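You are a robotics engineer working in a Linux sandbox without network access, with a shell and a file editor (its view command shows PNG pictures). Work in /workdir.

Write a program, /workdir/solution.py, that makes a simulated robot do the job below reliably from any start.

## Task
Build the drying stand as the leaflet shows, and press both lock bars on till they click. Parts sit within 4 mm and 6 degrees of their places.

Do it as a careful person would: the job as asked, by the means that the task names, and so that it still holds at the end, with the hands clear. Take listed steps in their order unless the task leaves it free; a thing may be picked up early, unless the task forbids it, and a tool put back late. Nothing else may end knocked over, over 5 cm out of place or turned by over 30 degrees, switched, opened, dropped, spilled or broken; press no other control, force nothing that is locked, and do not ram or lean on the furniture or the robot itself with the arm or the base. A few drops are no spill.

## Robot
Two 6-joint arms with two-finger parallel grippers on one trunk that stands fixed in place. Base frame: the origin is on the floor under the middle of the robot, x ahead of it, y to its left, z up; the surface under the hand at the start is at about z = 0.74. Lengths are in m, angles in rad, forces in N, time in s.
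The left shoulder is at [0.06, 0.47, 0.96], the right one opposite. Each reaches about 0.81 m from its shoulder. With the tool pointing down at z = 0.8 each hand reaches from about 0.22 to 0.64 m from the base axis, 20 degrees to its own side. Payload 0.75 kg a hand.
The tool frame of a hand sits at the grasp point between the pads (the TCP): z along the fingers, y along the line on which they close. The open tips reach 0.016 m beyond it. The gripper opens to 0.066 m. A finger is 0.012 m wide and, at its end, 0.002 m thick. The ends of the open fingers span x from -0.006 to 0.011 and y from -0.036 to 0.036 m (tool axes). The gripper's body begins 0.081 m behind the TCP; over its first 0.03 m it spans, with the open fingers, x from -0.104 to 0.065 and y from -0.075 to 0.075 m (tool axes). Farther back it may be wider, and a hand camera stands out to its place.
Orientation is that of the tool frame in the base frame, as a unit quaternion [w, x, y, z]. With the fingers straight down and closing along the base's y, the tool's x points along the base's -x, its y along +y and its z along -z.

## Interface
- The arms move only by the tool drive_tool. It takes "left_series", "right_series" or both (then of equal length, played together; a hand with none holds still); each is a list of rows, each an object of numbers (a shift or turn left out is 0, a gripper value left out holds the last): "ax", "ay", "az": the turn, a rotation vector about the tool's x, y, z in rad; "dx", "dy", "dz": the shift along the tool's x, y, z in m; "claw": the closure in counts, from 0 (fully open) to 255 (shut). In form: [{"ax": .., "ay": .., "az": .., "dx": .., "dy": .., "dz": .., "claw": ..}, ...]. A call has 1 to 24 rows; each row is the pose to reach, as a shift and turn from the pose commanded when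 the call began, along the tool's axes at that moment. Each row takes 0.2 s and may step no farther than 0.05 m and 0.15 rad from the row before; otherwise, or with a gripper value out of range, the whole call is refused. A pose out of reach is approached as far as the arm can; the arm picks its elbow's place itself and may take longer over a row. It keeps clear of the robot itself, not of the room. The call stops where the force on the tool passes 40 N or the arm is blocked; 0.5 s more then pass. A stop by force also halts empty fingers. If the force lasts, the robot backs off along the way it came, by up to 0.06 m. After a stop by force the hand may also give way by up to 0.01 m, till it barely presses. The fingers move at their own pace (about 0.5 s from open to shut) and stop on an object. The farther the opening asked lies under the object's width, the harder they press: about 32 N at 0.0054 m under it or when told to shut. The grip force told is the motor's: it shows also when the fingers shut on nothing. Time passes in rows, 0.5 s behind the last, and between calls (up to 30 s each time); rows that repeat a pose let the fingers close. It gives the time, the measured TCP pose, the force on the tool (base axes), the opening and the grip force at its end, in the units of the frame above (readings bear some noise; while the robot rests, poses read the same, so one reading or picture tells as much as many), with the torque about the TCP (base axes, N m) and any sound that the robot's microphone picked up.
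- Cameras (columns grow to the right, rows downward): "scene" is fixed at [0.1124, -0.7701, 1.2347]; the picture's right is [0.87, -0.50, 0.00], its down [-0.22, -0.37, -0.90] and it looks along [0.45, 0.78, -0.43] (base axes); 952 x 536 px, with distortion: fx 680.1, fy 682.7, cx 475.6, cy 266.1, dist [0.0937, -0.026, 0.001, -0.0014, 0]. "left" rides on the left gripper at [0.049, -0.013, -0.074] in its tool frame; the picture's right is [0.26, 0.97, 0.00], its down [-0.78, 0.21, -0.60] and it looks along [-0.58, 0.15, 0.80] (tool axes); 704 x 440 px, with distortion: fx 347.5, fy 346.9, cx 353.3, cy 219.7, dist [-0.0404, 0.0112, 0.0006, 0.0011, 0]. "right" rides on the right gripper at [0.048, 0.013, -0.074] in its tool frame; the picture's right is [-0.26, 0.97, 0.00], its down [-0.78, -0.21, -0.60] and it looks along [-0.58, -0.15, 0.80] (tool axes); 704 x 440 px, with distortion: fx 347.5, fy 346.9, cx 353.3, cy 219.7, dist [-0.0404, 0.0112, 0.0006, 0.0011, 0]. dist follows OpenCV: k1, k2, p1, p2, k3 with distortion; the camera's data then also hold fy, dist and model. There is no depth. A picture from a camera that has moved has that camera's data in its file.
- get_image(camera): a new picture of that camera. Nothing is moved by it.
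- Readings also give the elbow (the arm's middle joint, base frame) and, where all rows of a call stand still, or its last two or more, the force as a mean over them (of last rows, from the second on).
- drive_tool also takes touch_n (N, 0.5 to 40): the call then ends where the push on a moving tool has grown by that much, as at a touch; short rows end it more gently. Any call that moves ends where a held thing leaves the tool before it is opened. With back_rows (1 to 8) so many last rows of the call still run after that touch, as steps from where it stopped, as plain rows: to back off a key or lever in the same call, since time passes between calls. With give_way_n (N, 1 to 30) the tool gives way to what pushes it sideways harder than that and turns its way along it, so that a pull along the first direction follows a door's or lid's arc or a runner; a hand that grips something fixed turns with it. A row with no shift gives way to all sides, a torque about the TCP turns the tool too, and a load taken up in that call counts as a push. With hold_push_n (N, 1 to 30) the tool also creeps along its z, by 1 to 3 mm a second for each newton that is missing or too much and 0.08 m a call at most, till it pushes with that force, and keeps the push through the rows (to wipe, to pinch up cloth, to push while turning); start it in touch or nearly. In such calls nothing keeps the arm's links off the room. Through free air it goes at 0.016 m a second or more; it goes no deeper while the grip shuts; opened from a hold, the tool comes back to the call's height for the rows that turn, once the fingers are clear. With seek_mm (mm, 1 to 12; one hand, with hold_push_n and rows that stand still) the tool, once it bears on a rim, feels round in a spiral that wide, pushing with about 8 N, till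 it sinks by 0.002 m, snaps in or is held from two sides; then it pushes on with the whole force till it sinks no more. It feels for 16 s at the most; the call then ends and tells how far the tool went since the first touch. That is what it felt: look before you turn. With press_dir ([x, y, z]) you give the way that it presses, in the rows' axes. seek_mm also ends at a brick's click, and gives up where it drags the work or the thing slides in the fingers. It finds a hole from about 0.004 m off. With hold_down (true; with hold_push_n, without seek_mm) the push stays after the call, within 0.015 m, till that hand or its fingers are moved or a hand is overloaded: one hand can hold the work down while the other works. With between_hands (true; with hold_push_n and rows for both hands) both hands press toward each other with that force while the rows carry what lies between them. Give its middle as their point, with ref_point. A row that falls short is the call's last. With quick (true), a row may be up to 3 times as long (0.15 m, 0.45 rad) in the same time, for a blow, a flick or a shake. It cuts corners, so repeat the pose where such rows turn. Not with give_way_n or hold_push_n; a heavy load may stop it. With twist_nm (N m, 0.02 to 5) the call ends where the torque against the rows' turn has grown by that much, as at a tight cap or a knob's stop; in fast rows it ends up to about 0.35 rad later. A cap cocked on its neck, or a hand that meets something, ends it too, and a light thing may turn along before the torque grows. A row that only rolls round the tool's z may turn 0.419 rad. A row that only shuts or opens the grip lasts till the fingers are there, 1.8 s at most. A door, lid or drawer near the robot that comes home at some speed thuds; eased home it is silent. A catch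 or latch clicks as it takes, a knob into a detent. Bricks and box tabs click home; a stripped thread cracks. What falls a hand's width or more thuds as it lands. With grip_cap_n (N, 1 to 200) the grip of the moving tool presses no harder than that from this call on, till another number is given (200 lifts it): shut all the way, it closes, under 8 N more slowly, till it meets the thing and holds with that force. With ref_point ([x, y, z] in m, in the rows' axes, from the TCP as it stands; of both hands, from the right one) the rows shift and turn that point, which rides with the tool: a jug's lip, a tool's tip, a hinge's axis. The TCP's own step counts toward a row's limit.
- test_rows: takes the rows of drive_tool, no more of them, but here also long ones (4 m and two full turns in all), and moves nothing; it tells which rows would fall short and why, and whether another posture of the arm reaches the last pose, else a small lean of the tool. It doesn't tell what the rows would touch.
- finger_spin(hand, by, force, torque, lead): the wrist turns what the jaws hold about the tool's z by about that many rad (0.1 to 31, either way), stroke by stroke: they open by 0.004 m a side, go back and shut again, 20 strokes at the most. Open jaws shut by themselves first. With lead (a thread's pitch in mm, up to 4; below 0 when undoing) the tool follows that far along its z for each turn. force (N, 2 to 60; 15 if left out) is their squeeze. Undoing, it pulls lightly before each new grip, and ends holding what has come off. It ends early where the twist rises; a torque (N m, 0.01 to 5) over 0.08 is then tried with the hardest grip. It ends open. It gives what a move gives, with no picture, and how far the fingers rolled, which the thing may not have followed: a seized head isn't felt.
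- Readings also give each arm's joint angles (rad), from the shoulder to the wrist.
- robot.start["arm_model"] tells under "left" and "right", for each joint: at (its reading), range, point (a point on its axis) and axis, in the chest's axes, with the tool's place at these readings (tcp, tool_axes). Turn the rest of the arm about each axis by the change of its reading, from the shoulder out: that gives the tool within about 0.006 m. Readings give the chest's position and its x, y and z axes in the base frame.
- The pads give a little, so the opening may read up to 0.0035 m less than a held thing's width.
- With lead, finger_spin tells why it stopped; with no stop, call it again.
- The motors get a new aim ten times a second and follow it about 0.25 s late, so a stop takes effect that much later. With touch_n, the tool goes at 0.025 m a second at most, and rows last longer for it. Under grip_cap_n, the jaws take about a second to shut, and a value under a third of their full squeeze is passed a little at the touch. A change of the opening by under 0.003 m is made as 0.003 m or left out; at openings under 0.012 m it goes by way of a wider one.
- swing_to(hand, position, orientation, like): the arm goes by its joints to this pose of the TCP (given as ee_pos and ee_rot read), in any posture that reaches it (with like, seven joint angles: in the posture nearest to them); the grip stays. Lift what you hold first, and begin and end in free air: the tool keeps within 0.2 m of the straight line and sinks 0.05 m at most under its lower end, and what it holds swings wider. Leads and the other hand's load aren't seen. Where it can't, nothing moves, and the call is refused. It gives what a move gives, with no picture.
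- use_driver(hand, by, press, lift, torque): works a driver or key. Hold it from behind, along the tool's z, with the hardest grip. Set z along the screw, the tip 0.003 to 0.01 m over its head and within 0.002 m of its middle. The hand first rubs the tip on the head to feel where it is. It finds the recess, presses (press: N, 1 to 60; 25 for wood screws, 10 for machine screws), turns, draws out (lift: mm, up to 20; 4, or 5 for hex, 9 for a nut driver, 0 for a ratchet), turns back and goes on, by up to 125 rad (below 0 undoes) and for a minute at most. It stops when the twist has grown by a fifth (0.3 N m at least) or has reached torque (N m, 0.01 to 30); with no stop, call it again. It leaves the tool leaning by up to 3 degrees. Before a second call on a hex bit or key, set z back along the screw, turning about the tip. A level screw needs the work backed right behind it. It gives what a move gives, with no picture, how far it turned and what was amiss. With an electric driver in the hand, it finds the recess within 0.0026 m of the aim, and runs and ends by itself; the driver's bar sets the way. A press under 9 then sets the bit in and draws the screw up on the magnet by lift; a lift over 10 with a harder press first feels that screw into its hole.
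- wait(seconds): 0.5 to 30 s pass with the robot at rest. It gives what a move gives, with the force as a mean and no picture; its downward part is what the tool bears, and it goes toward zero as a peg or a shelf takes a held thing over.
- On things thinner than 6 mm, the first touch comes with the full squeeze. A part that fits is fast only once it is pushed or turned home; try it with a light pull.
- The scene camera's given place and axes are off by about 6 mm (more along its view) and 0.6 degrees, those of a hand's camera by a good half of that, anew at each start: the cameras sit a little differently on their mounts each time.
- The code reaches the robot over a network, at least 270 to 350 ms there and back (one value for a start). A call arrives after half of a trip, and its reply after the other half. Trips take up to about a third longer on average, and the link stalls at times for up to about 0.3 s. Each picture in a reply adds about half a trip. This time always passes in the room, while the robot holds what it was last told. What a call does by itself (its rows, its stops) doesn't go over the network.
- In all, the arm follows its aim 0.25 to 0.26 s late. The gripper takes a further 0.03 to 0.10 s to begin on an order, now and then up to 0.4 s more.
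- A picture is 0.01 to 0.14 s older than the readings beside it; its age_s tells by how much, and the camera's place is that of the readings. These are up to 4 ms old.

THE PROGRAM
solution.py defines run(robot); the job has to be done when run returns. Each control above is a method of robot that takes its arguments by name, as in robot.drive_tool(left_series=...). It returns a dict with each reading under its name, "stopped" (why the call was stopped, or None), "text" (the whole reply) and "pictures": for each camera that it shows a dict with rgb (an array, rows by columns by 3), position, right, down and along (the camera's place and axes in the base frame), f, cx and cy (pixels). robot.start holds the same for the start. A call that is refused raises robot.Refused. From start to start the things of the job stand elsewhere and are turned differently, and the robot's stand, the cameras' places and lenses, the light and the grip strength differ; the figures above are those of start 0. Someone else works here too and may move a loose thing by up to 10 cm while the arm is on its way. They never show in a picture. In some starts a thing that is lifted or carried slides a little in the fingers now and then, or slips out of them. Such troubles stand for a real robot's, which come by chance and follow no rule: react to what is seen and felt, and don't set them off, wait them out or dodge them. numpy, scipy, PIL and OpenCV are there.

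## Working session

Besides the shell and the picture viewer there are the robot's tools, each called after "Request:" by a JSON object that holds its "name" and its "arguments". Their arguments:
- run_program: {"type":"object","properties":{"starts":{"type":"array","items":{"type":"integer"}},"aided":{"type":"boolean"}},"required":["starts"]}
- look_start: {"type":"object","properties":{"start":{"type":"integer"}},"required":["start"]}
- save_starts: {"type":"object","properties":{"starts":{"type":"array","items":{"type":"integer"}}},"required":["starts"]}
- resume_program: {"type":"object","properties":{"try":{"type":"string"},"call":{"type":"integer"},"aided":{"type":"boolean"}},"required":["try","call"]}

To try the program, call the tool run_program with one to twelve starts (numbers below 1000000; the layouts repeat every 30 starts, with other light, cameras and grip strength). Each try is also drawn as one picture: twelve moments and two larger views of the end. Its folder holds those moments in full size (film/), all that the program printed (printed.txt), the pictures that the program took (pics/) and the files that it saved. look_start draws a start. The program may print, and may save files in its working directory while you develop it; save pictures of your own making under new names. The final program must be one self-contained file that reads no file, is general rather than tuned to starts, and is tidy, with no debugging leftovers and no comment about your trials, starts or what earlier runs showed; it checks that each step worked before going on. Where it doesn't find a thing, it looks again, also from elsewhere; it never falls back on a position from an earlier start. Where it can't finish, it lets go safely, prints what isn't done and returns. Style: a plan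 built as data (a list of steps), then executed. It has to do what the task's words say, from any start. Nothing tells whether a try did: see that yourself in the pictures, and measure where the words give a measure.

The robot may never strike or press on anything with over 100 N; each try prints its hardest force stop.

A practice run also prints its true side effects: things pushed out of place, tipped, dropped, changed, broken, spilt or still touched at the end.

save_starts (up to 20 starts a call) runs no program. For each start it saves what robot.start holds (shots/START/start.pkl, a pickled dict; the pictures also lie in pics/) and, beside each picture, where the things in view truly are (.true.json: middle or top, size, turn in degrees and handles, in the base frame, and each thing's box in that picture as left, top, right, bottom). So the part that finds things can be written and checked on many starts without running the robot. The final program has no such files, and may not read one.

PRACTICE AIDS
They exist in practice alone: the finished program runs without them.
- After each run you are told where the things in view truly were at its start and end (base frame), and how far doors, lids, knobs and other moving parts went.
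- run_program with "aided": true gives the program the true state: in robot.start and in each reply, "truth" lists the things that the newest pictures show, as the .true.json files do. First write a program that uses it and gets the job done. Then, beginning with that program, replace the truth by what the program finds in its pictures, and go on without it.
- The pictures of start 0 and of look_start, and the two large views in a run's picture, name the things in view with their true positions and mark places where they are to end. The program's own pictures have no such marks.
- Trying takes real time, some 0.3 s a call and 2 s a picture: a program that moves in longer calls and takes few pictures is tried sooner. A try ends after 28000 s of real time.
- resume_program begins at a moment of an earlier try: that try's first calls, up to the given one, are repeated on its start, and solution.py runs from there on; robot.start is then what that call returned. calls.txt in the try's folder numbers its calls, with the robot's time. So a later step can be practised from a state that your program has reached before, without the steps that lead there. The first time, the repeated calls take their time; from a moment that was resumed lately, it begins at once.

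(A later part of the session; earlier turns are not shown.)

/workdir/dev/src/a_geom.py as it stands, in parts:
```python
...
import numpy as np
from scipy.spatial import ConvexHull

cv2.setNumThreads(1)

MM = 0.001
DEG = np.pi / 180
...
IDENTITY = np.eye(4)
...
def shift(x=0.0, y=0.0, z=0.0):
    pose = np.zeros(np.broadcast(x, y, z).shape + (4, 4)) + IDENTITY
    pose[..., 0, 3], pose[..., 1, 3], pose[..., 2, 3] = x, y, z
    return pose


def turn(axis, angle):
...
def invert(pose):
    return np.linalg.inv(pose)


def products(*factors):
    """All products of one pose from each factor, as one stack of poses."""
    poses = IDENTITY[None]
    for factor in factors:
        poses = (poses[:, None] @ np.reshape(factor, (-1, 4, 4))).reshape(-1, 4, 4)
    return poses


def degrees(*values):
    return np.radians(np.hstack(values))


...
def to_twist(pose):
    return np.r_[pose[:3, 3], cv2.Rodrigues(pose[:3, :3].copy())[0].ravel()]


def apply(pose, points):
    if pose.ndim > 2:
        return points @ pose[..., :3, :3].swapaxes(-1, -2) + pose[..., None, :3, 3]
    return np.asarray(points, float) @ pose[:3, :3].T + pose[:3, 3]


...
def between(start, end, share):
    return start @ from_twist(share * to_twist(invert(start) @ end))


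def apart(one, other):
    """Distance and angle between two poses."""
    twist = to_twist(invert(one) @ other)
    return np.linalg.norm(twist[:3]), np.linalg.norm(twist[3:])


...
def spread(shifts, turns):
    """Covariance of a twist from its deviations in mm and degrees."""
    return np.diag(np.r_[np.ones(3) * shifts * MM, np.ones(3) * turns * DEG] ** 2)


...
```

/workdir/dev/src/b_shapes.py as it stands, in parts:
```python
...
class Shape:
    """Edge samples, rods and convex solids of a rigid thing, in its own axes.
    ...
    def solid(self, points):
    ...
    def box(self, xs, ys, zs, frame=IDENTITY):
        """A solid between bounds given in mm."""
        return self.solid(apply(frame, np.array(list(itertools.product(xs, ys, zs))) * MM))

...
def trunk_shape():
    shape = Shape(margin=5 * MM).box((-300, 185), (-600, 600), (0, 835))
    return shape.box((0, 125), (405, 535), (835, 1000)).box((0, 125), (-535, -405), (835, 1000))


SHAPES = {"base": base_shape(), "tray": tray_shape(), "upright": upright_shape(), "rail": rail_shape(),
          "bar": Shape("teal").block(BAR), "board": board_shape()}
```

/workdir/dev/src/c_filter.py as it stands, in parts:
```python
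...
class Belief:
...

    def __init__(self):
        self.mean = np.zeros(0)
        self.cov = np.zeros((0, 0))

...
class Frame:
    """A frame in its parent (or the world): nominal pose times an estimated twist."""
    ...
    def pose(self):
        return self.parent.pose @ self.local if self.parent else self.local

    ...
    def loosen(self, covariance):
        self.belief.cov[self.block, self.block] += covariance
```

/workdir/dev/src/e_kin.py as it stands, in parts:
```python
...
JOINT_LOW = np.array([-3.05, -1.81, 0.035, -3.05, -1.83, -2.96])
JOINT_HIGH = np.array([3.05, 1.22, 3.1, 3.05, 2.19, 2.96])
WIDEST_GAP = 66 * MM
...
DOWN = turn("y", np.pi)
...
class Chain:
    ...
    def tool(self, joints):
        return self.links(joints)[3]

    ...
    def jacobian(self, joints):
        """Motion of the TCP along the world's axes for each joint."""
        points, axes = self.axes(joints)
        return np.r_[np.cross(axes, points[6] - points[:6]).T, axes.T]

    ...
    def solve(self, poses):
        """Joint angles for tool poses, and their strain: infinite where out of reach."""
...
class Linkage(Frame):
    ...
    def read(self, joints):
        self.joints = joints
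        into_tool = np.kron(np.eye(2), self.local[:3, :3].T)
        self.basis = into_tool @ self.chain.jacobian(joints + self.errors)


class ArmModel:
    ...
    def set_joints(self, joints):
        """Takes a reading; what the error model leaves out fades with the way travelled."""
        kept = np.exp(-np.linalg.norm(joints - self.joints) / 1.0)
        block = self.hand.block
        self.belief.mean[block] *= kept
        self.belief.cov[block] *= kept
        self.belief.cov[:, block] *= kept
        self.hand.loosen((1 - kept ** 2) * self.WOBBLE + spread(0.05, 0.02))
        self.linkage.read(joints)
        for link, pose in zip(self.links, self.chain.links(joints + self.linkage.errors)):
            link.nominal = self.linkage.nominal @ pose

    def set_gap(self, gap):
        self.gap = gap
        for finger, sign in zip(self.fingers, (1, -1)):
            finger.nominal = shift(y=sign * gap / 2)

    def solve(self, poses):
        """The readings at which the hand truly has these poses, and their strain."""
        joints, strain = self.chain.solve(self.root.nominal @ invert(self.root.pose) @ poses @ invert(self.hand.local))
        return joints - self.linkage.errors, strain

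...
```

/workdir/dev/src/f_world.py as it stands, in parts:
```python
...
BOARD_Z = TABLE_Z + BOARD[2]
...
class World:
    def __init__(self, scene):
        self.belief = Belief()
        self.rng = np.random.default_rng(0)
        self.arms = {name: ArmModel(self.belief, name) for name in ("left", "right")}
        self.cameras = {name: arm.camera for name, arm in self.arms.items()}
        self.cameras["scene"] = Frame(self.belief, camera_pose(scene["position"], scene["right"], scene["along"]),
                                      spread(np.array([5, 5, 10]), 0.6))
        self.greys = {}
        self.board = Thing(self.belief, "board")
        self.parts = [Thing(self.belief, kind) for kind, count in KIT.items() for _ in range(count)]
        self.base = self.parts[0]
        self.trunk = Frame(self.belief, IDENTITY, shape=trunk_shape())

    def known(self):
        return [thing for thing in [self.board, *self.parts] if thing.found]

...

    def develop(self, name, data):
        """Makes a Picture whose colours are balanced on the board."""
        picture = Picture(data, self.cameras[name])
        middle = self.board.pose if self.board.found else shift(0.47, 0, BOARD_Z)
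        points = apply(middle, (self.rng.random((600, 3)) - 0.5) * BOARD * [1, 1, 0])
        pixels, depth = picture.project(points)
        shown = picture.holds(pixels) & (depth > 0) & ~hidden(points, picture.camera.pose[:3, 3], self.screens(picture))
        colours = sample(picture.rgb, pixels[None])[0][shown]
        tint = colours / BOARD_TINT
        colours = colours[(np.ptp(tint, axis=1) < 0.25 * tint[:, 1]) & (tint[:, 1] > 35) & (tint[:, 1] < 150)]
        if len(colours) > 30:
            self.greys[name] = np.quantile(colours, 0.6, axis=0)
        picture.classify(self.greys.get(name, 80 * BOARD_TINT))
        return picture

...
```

View /workdir/dev/m0.png

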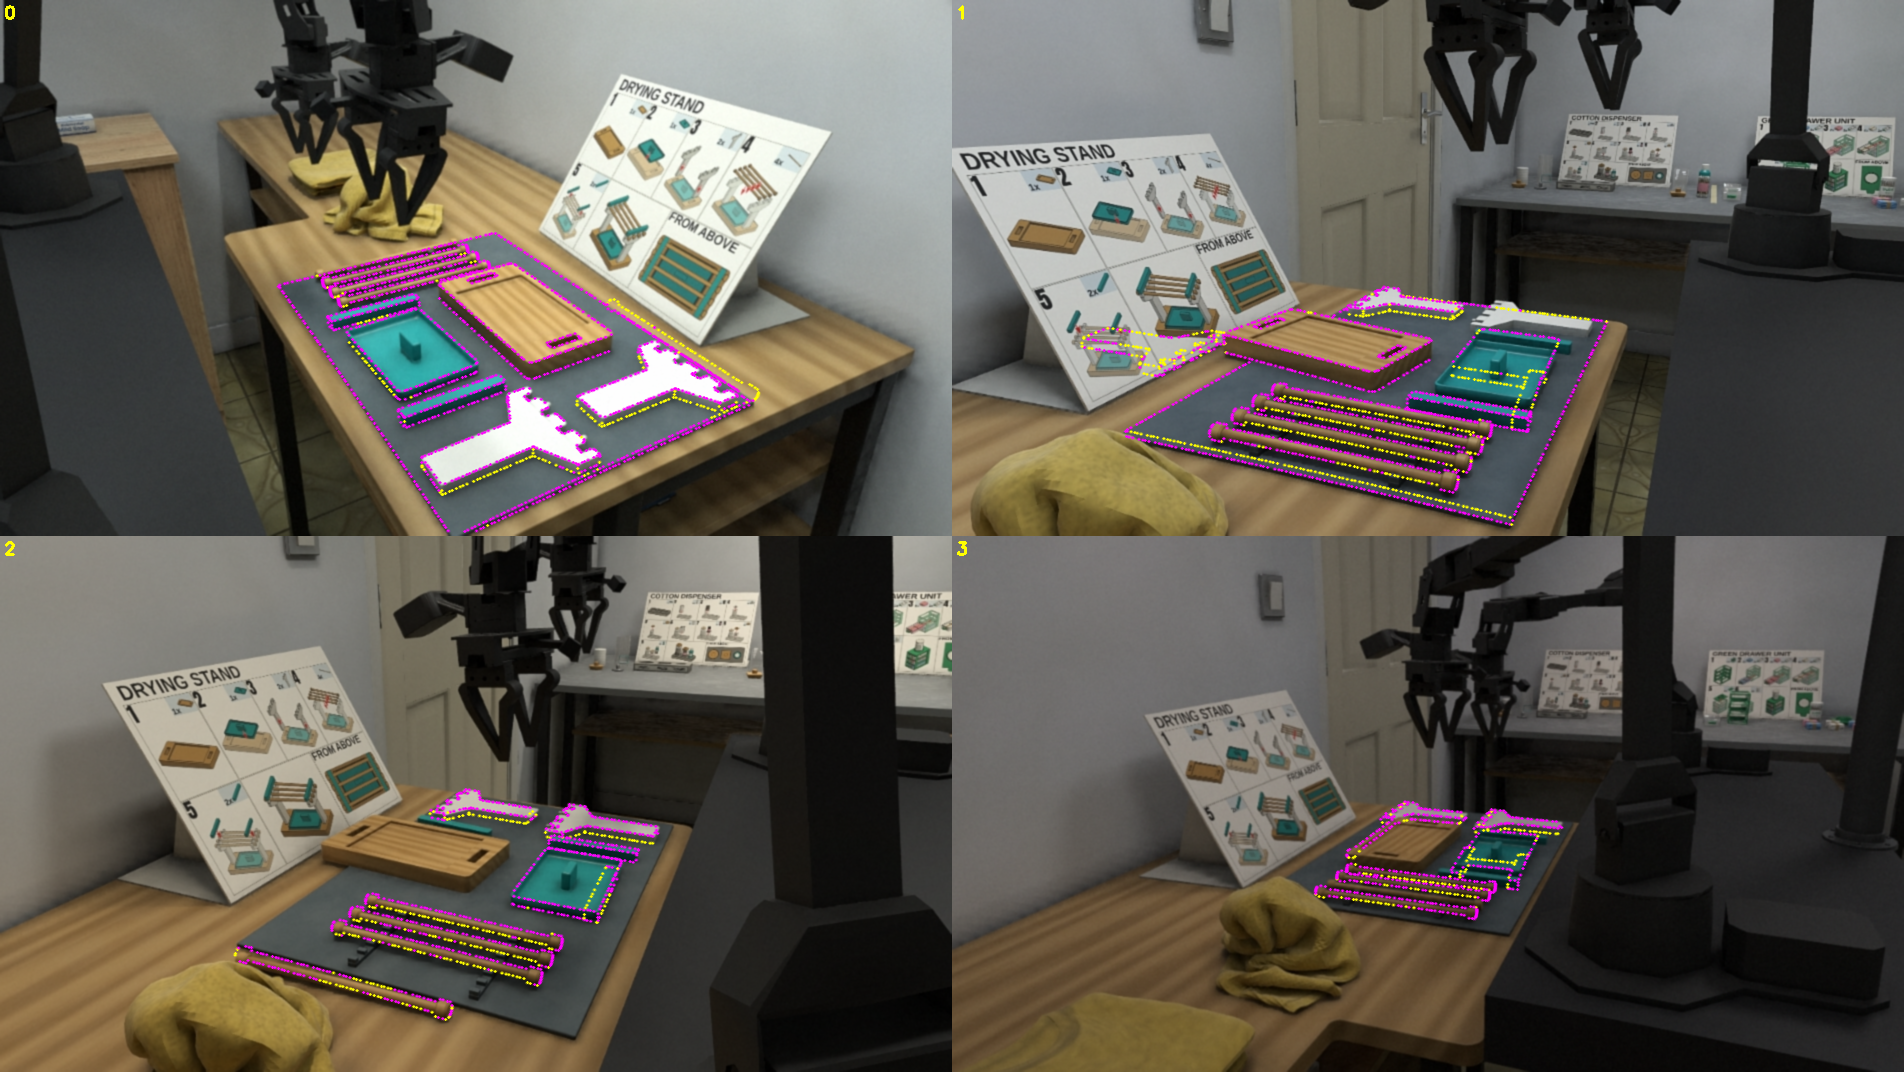

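```bash
cd /workdir/dev && cat > src/g_space.py <<'E'
# --------------------------------------------------------------------------
# Free space: clearances, routes and viewpoints
# --------------------------------------------------------------------------

PARKED = np.array([0.45, -0.25, 1.75, 0.0, 1.35, 0.45])
TRAVEL_CLEARANCE = 22 * MM
GAZE = turn("x", -12 * DEG)


def separation(shape, poses, obstacle):
    """The gap between a shape at each of some poses and an obstacle, up to 6 cm."""
    other, slack = obstacle.shape, shape.margin + obstacle.shape.margin
    relative = invert(obstacle.pose) @ poses
    gaps = np.full(len(poses), 0.06)
    near = other.distance(apply(relative, shape.middle[None]))[:, 0] - shape.radius - slack < 0.06
    if near.any():
        gaps[near] = np.minimum(other.distance(apply(relative[near], shape.probes)).min(1),
                                shape.distance(apply(invert(relative[near]), other.probes)).min(1)) - slack
    return gaps


def joint_path(chain, start, end, stride=30 * MM):
    """Evenly spaced joint angles after the start, in steps that fit a row."""
    tools = chain.tool(np.linspace(start, end, 9))
    distance, angle = np.max([apart(*pair) for pair in zip(tools, tools[1:])], 0) * 8
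    return np.linspace(start, end, int(max(distance / stride, angle / 0.11)) + 2)[1:]


class Body:
    """A shape at a given pose."""

    def __init__(self, shape, pose):
        self.shape, self.pose = shape, pose


class Space:
    """The room that one arm has, with what it carries (a shape and its pose in the hand)."""

    def __init__(self, arm, obstacles, gap, load=None):
        self.arm, self.obstacles, self.gap, self.load = arm, obstacles, gap, load

    def clearance(self, joints, enough=-np.inf):
        """The least gap at each row of joint angles; ends early at one below enough."""
        joints = np.atleast_2d(joints)
        movers = list(zip([body.shape for body in self.arm.bodies], self.arm.poses(joints, self.gap)))[1:]
        if self.load:
            movers.append((self.load.shape, movers[1][1] @ self.load.pose))
        least = np.full(len(joints), 0.06)
        for (shape, poses), obstacle in itertools.product(movers[::-1], self.obstacles):
            least = np.minimum(least, separation(shape, poses, obstacle))
            if (least < enough).any():
                break
        return least

    def allows(self, joints, margin=0.0):
        return (self.clearance(joints, margin) >= margin).all()

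    def route(self, start, goal):
        """Joint angles along a free way, raising the arm where needed; None without one."""
        chain = self.arm.chain
        ends = chain.tool(np.array([start, goal]))[:, :3, 3]
        at_ends = np.minimum(self.clearance([start, goal]), TRAVEL_CLEARANCE) - 3 * MM

        def raised(joints, angle):
            return np.clip(joints + angle * np.array([0, -1, 0.15, 0, 0.3, 0]), JOINT_LOW + 0.05, JOINT_HIGH - 0.05)

        ways = [[start, raised(start, up), raised(goal, down), goal]
                for up, down in itertools.product([0, 0.1, 0.22, 0.4, 0.6], repeat=2)]
        ways += [way[:2] + [PARKED] + way[2:] for way in ways]
        for way in sorted(ways, key=lambda way: np.linalg.norm(np.diff(way, axis=0)[:, :3], axis=1).sum()):
            legs = [joint_path(chain, *leg) for leg in zip(way, way[1:]) if np.abs(leg[0] - leg[1]).max() > 1e-6]
            path = np.concatenate(legs) if legs else goal[None]
            away = np.linalg.norm(chain.tool(path)[:, None, :3, 3] - ends, axis=2)
            if self.allows(path, np.minimum((at_ends + 0.15 * away).min(1), TRAVEL_CLEARANCE)):
                return path
        return None


def viewpoints(arm, target, distances, elevations):
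    """Joint angles at which the hand's camera faces a point, and their strain."""
    cameras = products(shift(*target), turn("z", degrees(np.arange(0, 360, 20))), turn("y", np.pi / 2 + degrees(elevations)),
                       shift(z=-np.array(distances)), turn("z", degrees(np.arange(0, 360, 30))), GAZE)
    joints, strain = arm.solve(cameras @ invert(arm.camera.local))
    return joints[strain < 1.5], strain[strain < 1.5]


E
cat > src/h_rig.py <<'E'
# --------------------------------------------------------------------------
# Driving the robot
# --------------------------------------------------------------------------

# How far a joint gives per N m, and how far its friction lets it trail its aim.
SOFTNESS = np.array([0.0028, 0.0028, 0.0021, 0.01, 0.01, 0.02])
PLAY = np.array([0.0025, 0.0052, 0.0065, 0.003, 0.003, 0.003])
PLAY_PER_LOAD = np.array([0, 0.0012, 0, 0, 0, 0])
ROWS_PER_CALL = 24


class Trouble(Exception):
    """A step did not go as it should; it may be tried again."""


def quaternion(pose):
    x, y, z, w = Rotation.from_matrix(pose[:3, :3]).as_quat()
    return [float(value) for value in (w, x, y, z)]


class Rig:
    """The robot's controls, in terms of the world's true poses."""

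    def __init__(self, robot, world):
        self.robot, self.world = robot, world
        self.aims = {}
        self.reply = None
        self.clicks = 0
        self.take(robot.start)

    def take(self, reply):
        self.reply = reply
        self.clicks += reply.get("text", "").lower().count("click")
        for name, arm in self.world.arms.items():
            joints = np.delete(np.array(reply[name + "_joint angles"], float), 2)
            slopes = arm.chain.jacobian(joints)[:3]
            miss = reply[name + "_ee_pos"] - arm.chain.tool(joints)[:3, 3]
            arm.set_joints(joints + slopes.T @ np.linalg.solve(slopes @ slopes.T + 0.02 * np.eye(3), miss))
            arm.set_gap(reply[name + "_finger_gap"])

    def force(self, arm):
        return np.array(self.reply[arm.name + "_force"])

    def photograph(self, arm):
        arm.hand.loosen(spread(0.1, 0.06))
        return self.world.develop(arm, self.robot.get_image(camera=arm.name)["pictures"][arm.name])

    @staticmethod
    def aim_for(arm, joints, lean=0.0, push=np.zeros(3)):
        """The pose to command so that the soft joints come to rest at these angles."""
        load = arm.chain.load(joints)
        torque = arm.chain.jacobian(joints)[:3].T @ push
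        lean = np.clip(lean + torque / 0.3, -1, 1)
        return arm.chain.tool(joints + SOFTNESS * (torque - load) + (PLAY + PLAY_PER_LOAD * np.abs(load)) * lean)

    def anchor(self, arm):
        """Makes the commanded pose known exactly, by swinging to where the arm is."""
        aim = self.aim_for(arm, arm.joints)
        try:
            self.take(self.robot.swing_to(hand=arm.name, position=aim[:3, 3].tolist(), orientation=quaternion(aim),
                                          like=np.insert(arm.joints, 2, 0).tolist()))
            self.aims[arm] = aim
        except self.robot.Refused:
            self.aims.setdefault(arm, aim)

    def send(self, arm, aims, gap=None, **options):
        """Commands poses, one a row. Gives the reason if the robot stopped."""
        poses = [self.aims[arm]]
        for aim in aims:
            distance, angle = apart(poses[-1], aim)
            count = int(max(distance / 0.045, angle / 0.125)) + 1
            poses += [between(poses[-1], aim, share) for share in np.arange(1, count + 1) / count]
        claw = {} if gap is None else {"claw": int(round(255 * (1 - np.clip(gap / WIDEST_GAP, 0, 1))))}
        for first in range(1, len(poses), ROWS_PER_CALL):
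            batch, into = poses[first:first + ROWS_PER_CALL], invert(self.aims[arm])
            rows = [dict(zip(("dx", "dy", "dz", "ax", "ay", "az"), to_twist(into @ pose).tolist()), **claw) for pose in batch]
            self.take(self.robot.drive_tool(**{arm.name + "_series": rows}, **options))
            self.aims[arm] = batch[-1]
            if self.reply["stopped"]:
                self.aims[arm] = arm.chain.tool(arm.joints)
                return self.reply["stopped"]
        return None

    def follow(self, arm, path, gap=None, push=np.zeros(3)):
        """Moves along joint angles, leading each joint by its friction. It ends
        pushing with the given force or, without one, with the joints at ease."""
        aims, lean = [], np.zeros(6)
        for previous, joints in zip([arm.joints, *path], path):
            lean = np.clip(lean + (joints - previous) / 0.001, -1, 1)
            aims.append(self.aim_for(arm, joints, lean))
        return self.send(arm, aims + [aims[-1], self.aim_for(arm, path[-1], 0.0, push)], gap)

    def glide(self, arm, pose, stride=8 * MM, gap=None, push=np.zeros(3)):
        """Moves the hand straight to a pose."""
        start = arm.hand.pose
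        distance, angle = apart(start, pose)
        count = int(max(distance / stride, angle / 0.06)) + 1
        path, _ = arm.solve(np.array([between(start, pose, share) for share in np.arange(1, count + 1) / count]))
        return self.follow(arm, np.unwrap([arm.joints, *path], axis=0)[1:], gap, push)

    def grip(self, arm, gap):
        """Opens or shuts the fingers, and waits till they stand."""
        for _ in range(3):
            before = arm.gap
            self.send(arm, [self.aims[arm]] * 2, gap)
            if abs(arm.gap - gap) < 2 * MM or (gap < arm.gap and self.reply[arm.name + "_finger_force"] > 15):
                break


E
python3 - <<'E'
p='src/a_geom.py'; s=open(p).read()
s=s.replace('import ConvexHull\n','import ConvexHull\nfrom scipy.spatial.transform import Rotation\n'); open(p,'w').write(s)
p='src/e_kin.py'; s=open(p).read()
s=s.replace(' + spread(0.05, 0.02))',')'); open(p,'w').write(s)
p='src/f_world.py'; s=open(p).read()
s=s.replace('def __init__(self, scene):','def __init__(self):')
a=s.index('        self.cameras = {'); b=s.index('        self.greys = {}'); s=s[:a]+s[b:]
s=s.replace('def develop(self, name, data)','def develop(self, arm, data)').replace('self.cameras[name]','arm.camera').replace('self.greys[name]','self.greys[arm]').replace('self.greys.get(name','self.greys.get(arm')
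s=s.replace('''        self.trunk = Frame(self.belief, IDENTITY, shape=trunk_shape())
''','''        self.trunk = Frame(self.belief, IDENTITY, shape=trunk_shape())
        self.surroundings = Frame(self.belief, IDENTITY, parent=self.board, shape=surroundings_shape())
        self.board.put(shift(0.47, 0, BOARD_Z))
''').replace('''        middle = self.board.pose if self.board.found else shift(0.47, 0, BOARD_Z)
        points = apply(middle,''','''        points = apply(self.board.pose,''')
open(p,'w').write(s)
p='src/b_shapes.py'; s=open(p).read()
s=s.replace('''SHAPES = ''','''def surroundings_shape():
    """The table, and the room left to the leaflet behind the board and to what lies beside it."""
    shape = Shape().box((-300, 700), (-900, 900), (-200, -6))
    shape.box((-150, 400), (365, 900), (-6, 115)).box((-150, 400), (-900, -420), (-6, 60))
    leaflet = [(222, -6), (380, 275), (700, 275), (700, -6)]
    return shape.solid(np.array([(x, y, z) for x, z in leaflet for y in (-400, 400)]) * MM)


SHAPES = '''); open(p,'w').write(s)
E
cat > rec.py <<'E'


# ---- development recorder
import pickle as _pickle, traceback as _tb
class Rec:
    def __init__(s,robot):
        s._r=robot; s.start=robot.start; s.Refused=robot.Refused; s.log=[('start',{},s._small(robot.start))]
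    def _small(s,r):
        r=dict(r)
        if r.get('pictures'): r['pictures']={k:dict(p,rgb=cv2.imencode('.jpg',p['rgb'][...,::-1],[cv2.IMWRITE_JPEG_QUALITY,97,cv2.IMWRITE_JPEG_SAMPLING_FACTOR,0x111111])[1]) for k,p in r['pictures'].items()}
        return r
    def __getattr__(s,n):
        def f(**kw):
            try: r=getattr(s._r,n)(**kw)
            except s.Refused as e: s.log.append((n,kw,str(e))); print('REFUSED',n,str(e)[:200]); raise
            s.log.append((n,kw,s._small(r)))
            if r.get('stopped'): print('STOP',r['stopped'][:200])
            return r
        return f
    def save(s,**kw): _pickle.dump(dict(log=s.log,**kw),open('log.pkl','wb'))
E
cat > e1.py <<'E'
def run(robot):
    robot=Rec(robot); W=World(); R=Rig(robot,W); rng=np.random.default_rng(1); out=[]
    try:
        for a in W.arms.values(): R.anchor(a); R.follow(a,joint_path(a.chain,a.joints,PARKED))
        for a in W.arms.values():
            s=a.chain.side
            for x,y,z,yaw,tilt in SURVEY:
                q,st=a.chain.solve(shift(x,-s*y,z)@turn('z',s*yaw*DEG)@turn('y',-tilt*DEG)@DOWN)
                R.follow(a,joint_path(a.chain,a.joints,q)); robot.get_image(camera=a.name)
            R.follow(a,joint_path(a.chain,a.joints,PARKED))
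        a=W.arms['right']
        for T in (shift(0.42,-0.08,0.93)@turn('z',0.4)@turn('y',-0.96)@DOWN@turn('z',np.pi),shift(0.42,-0.08,0.9)@turn('z',0.8)@turn('y',-0.3)@DOWN):
            R.follow(a,joint_path(a.chain,a.joints,a.solve(shift(z=0.04)@T)[0]))
            for i in range(5):
                U=shift(*rng.normal(size=3)*0.004)@T
                for k,z in enumerate((0.03,0.01,0.002,0.002,0.002,-0.008)):
                    G=shift(z=z)@U; R.glide(a,G,stride=0.004 if k else 0.01); out.append((k,G,a.hand.pose,a.solve(G)[0],a.joints))
    finally: robot.save(out=out); print(' '*2500)
SURVEY=[(0.40,0.0,1.02,55,20),(0.36,0.2,1.0,0,5),(0.47,0.27,1.0,90,5),(0.42,0.2,0.99,-40,-10)]
E
cat src/[a-h]_*.py rec.py e1.py > ../solution.py; cat > t.py <<'E'
from lib import *
exec(open('e1.py').read())
a=World().arms['right'];s=1
for x,y,z,yaw,tilt in SURVEY: print(a.chain.solve(shift(x,-s*y,z)@turn('z',s*yaw*DEG)@turn('y',-tilt*DEG)@DOWN))
for T in (shift(0.42,-0.08,0.93)@turn('z',0.4)@turn('y',-0.96)@DOWN@turn('z',np.pi),shift(0.42,-0.08,0.9)@turn('z',0.8)@turn('y',-0.3)@DOWN): print(a.chain.solve(T), apart(a.chain.tool(a.chain.solve(T)[0]),T))
print(a.chain.tool(PARKED))
for az in range(-20,120,10): print(az,[a.chain.solve(shift(0.42,-0.05,0.86)@turn('z',az*DEG)@shift(x)@turn('y',-0.96)@DOWN@turn('z',np.pi))[0].round(2) for x in (-.1,.1)])
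E
python3 t.py
```

```text
(array([ 0.9425,  0.575 ,  0.9013,  0.0062,  1.3162, -0.018 ]), array(0.8074))
(array([ 0.7626,  0.121 ,  1.6229, -0.062 ,  1.3349,  0.7752]), array(0.))
(array([ 0.419 ,  0.317 ,  1.3458,  0.0804,  1.4437, -1.1606]), array(0.))
(array([0.5699, 0.3584, 1.324 , 0.1668, 1.5126, 1.2538]), array(0.))
(array([ 1.0004,  0.3145,  1.9095, -1.4746,  0.4836, -1.3051]), array(0.3091)) (np.float64(1.1775693440128312e-16), np.float64(0.0))
(array([ 0.8286,  0.4814,  1.456 , -0.0107,  0.9043,  0.0339]), array(0.)) (np.float64(0.0), np.float64(0.0))
[[-0.9658 -0.0165  0.2589  0.3663]
 [ 0.0165  0.992   0.125  -0.3221]
 [-0.2589  0.125  -0.9578  1.0954]
 [ 0.      0.      0.      1.    ]]
-20 [array([ 1.35,  0.82,  1.26, -0.97,  1.39, -1.08]), array([ 0.97,  0.86,  1.18, -1.08,  1.12, -1.3 ])]
-10 [array([ 1.36,  0.69,  1.53, -1.08,  1.19, -1.04]), array([ 0.97,  0.83,  1.25, -1.15,  0.96, -1.34])]
0 [array([ 1.35,  0.57,  1.75, -1.22,  1.02, -0.99]), array([ 0.96,  0.8 ,  1.31, -1.21,  0.8 , -1.38])]
10 [array([ 1.31,  0.47,  1.95, -1.41,  0.85, -0.92]), array([ 0.94,  0.77,  1.36, -1.28,  0.64, -1.43])]
20 [array([ 1.24,  0.39,  2.11, -1.68,  0.7 , -0.81]), array([ 0.92,  0.75,  1.4 , -1.34,  0.48, -1.47])]
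30 [array([ 1.14,  0.32,  2.24, -2.04,  0.56, -0.64]), array([ 0.9 ,  0.73,  1.43, -1.41,  0.31, -1.51])]
40 [array([ 1.01,  0.28,  2.31, -2.55,  0.46, -0.36]), array([ 0.88,  0.73,  1.45, -1.47,  0.15, -1.56])]
50 [array([0.85, 0.27, 2.34, 3.1 , 0.43, 0.02]), array([0.86, 0.72, 1.45, 1.17, 0.01, 1.97])]
60 [array([0.7 , 0.29, 2.31, 2.48, 0.47, 0.4 ]), array([0.84, 0.73, 1.45, 1.47, 0.17, 1.55])]
70 [array([0.57, 0.33, 2.22, 1.99, 0.58, 0.66]), array([0.82, 0.74, 1.43, 1.4 , 0.33, 1.51])]
80 [array([0.47, 0.4 , 2.09, 1.64, 0.71, 0.83]), array([0.8 , 0.75, 1.4 , 1.34, 0.49, 1.46])]
90 [array([0.41, 0.48, 1.93, 1.39, 0.87, 0.93]), array([0.78, 0.77, 1.36, 1.27, 0.66, 1.42])]
100 [array([0.38, 0.58, 1.73, 1.2 , 1.04, 0.99]), array([0.77, 0.8 , 1.3 , 1.2 , 0.82, 1.38])]
110 [array([0.37, 0.7 , 1.5 , 1.06, 1.22, 1.04]), array([0.76, 0.83, 1.24, 1.14, 0.98, 1.34])]
```

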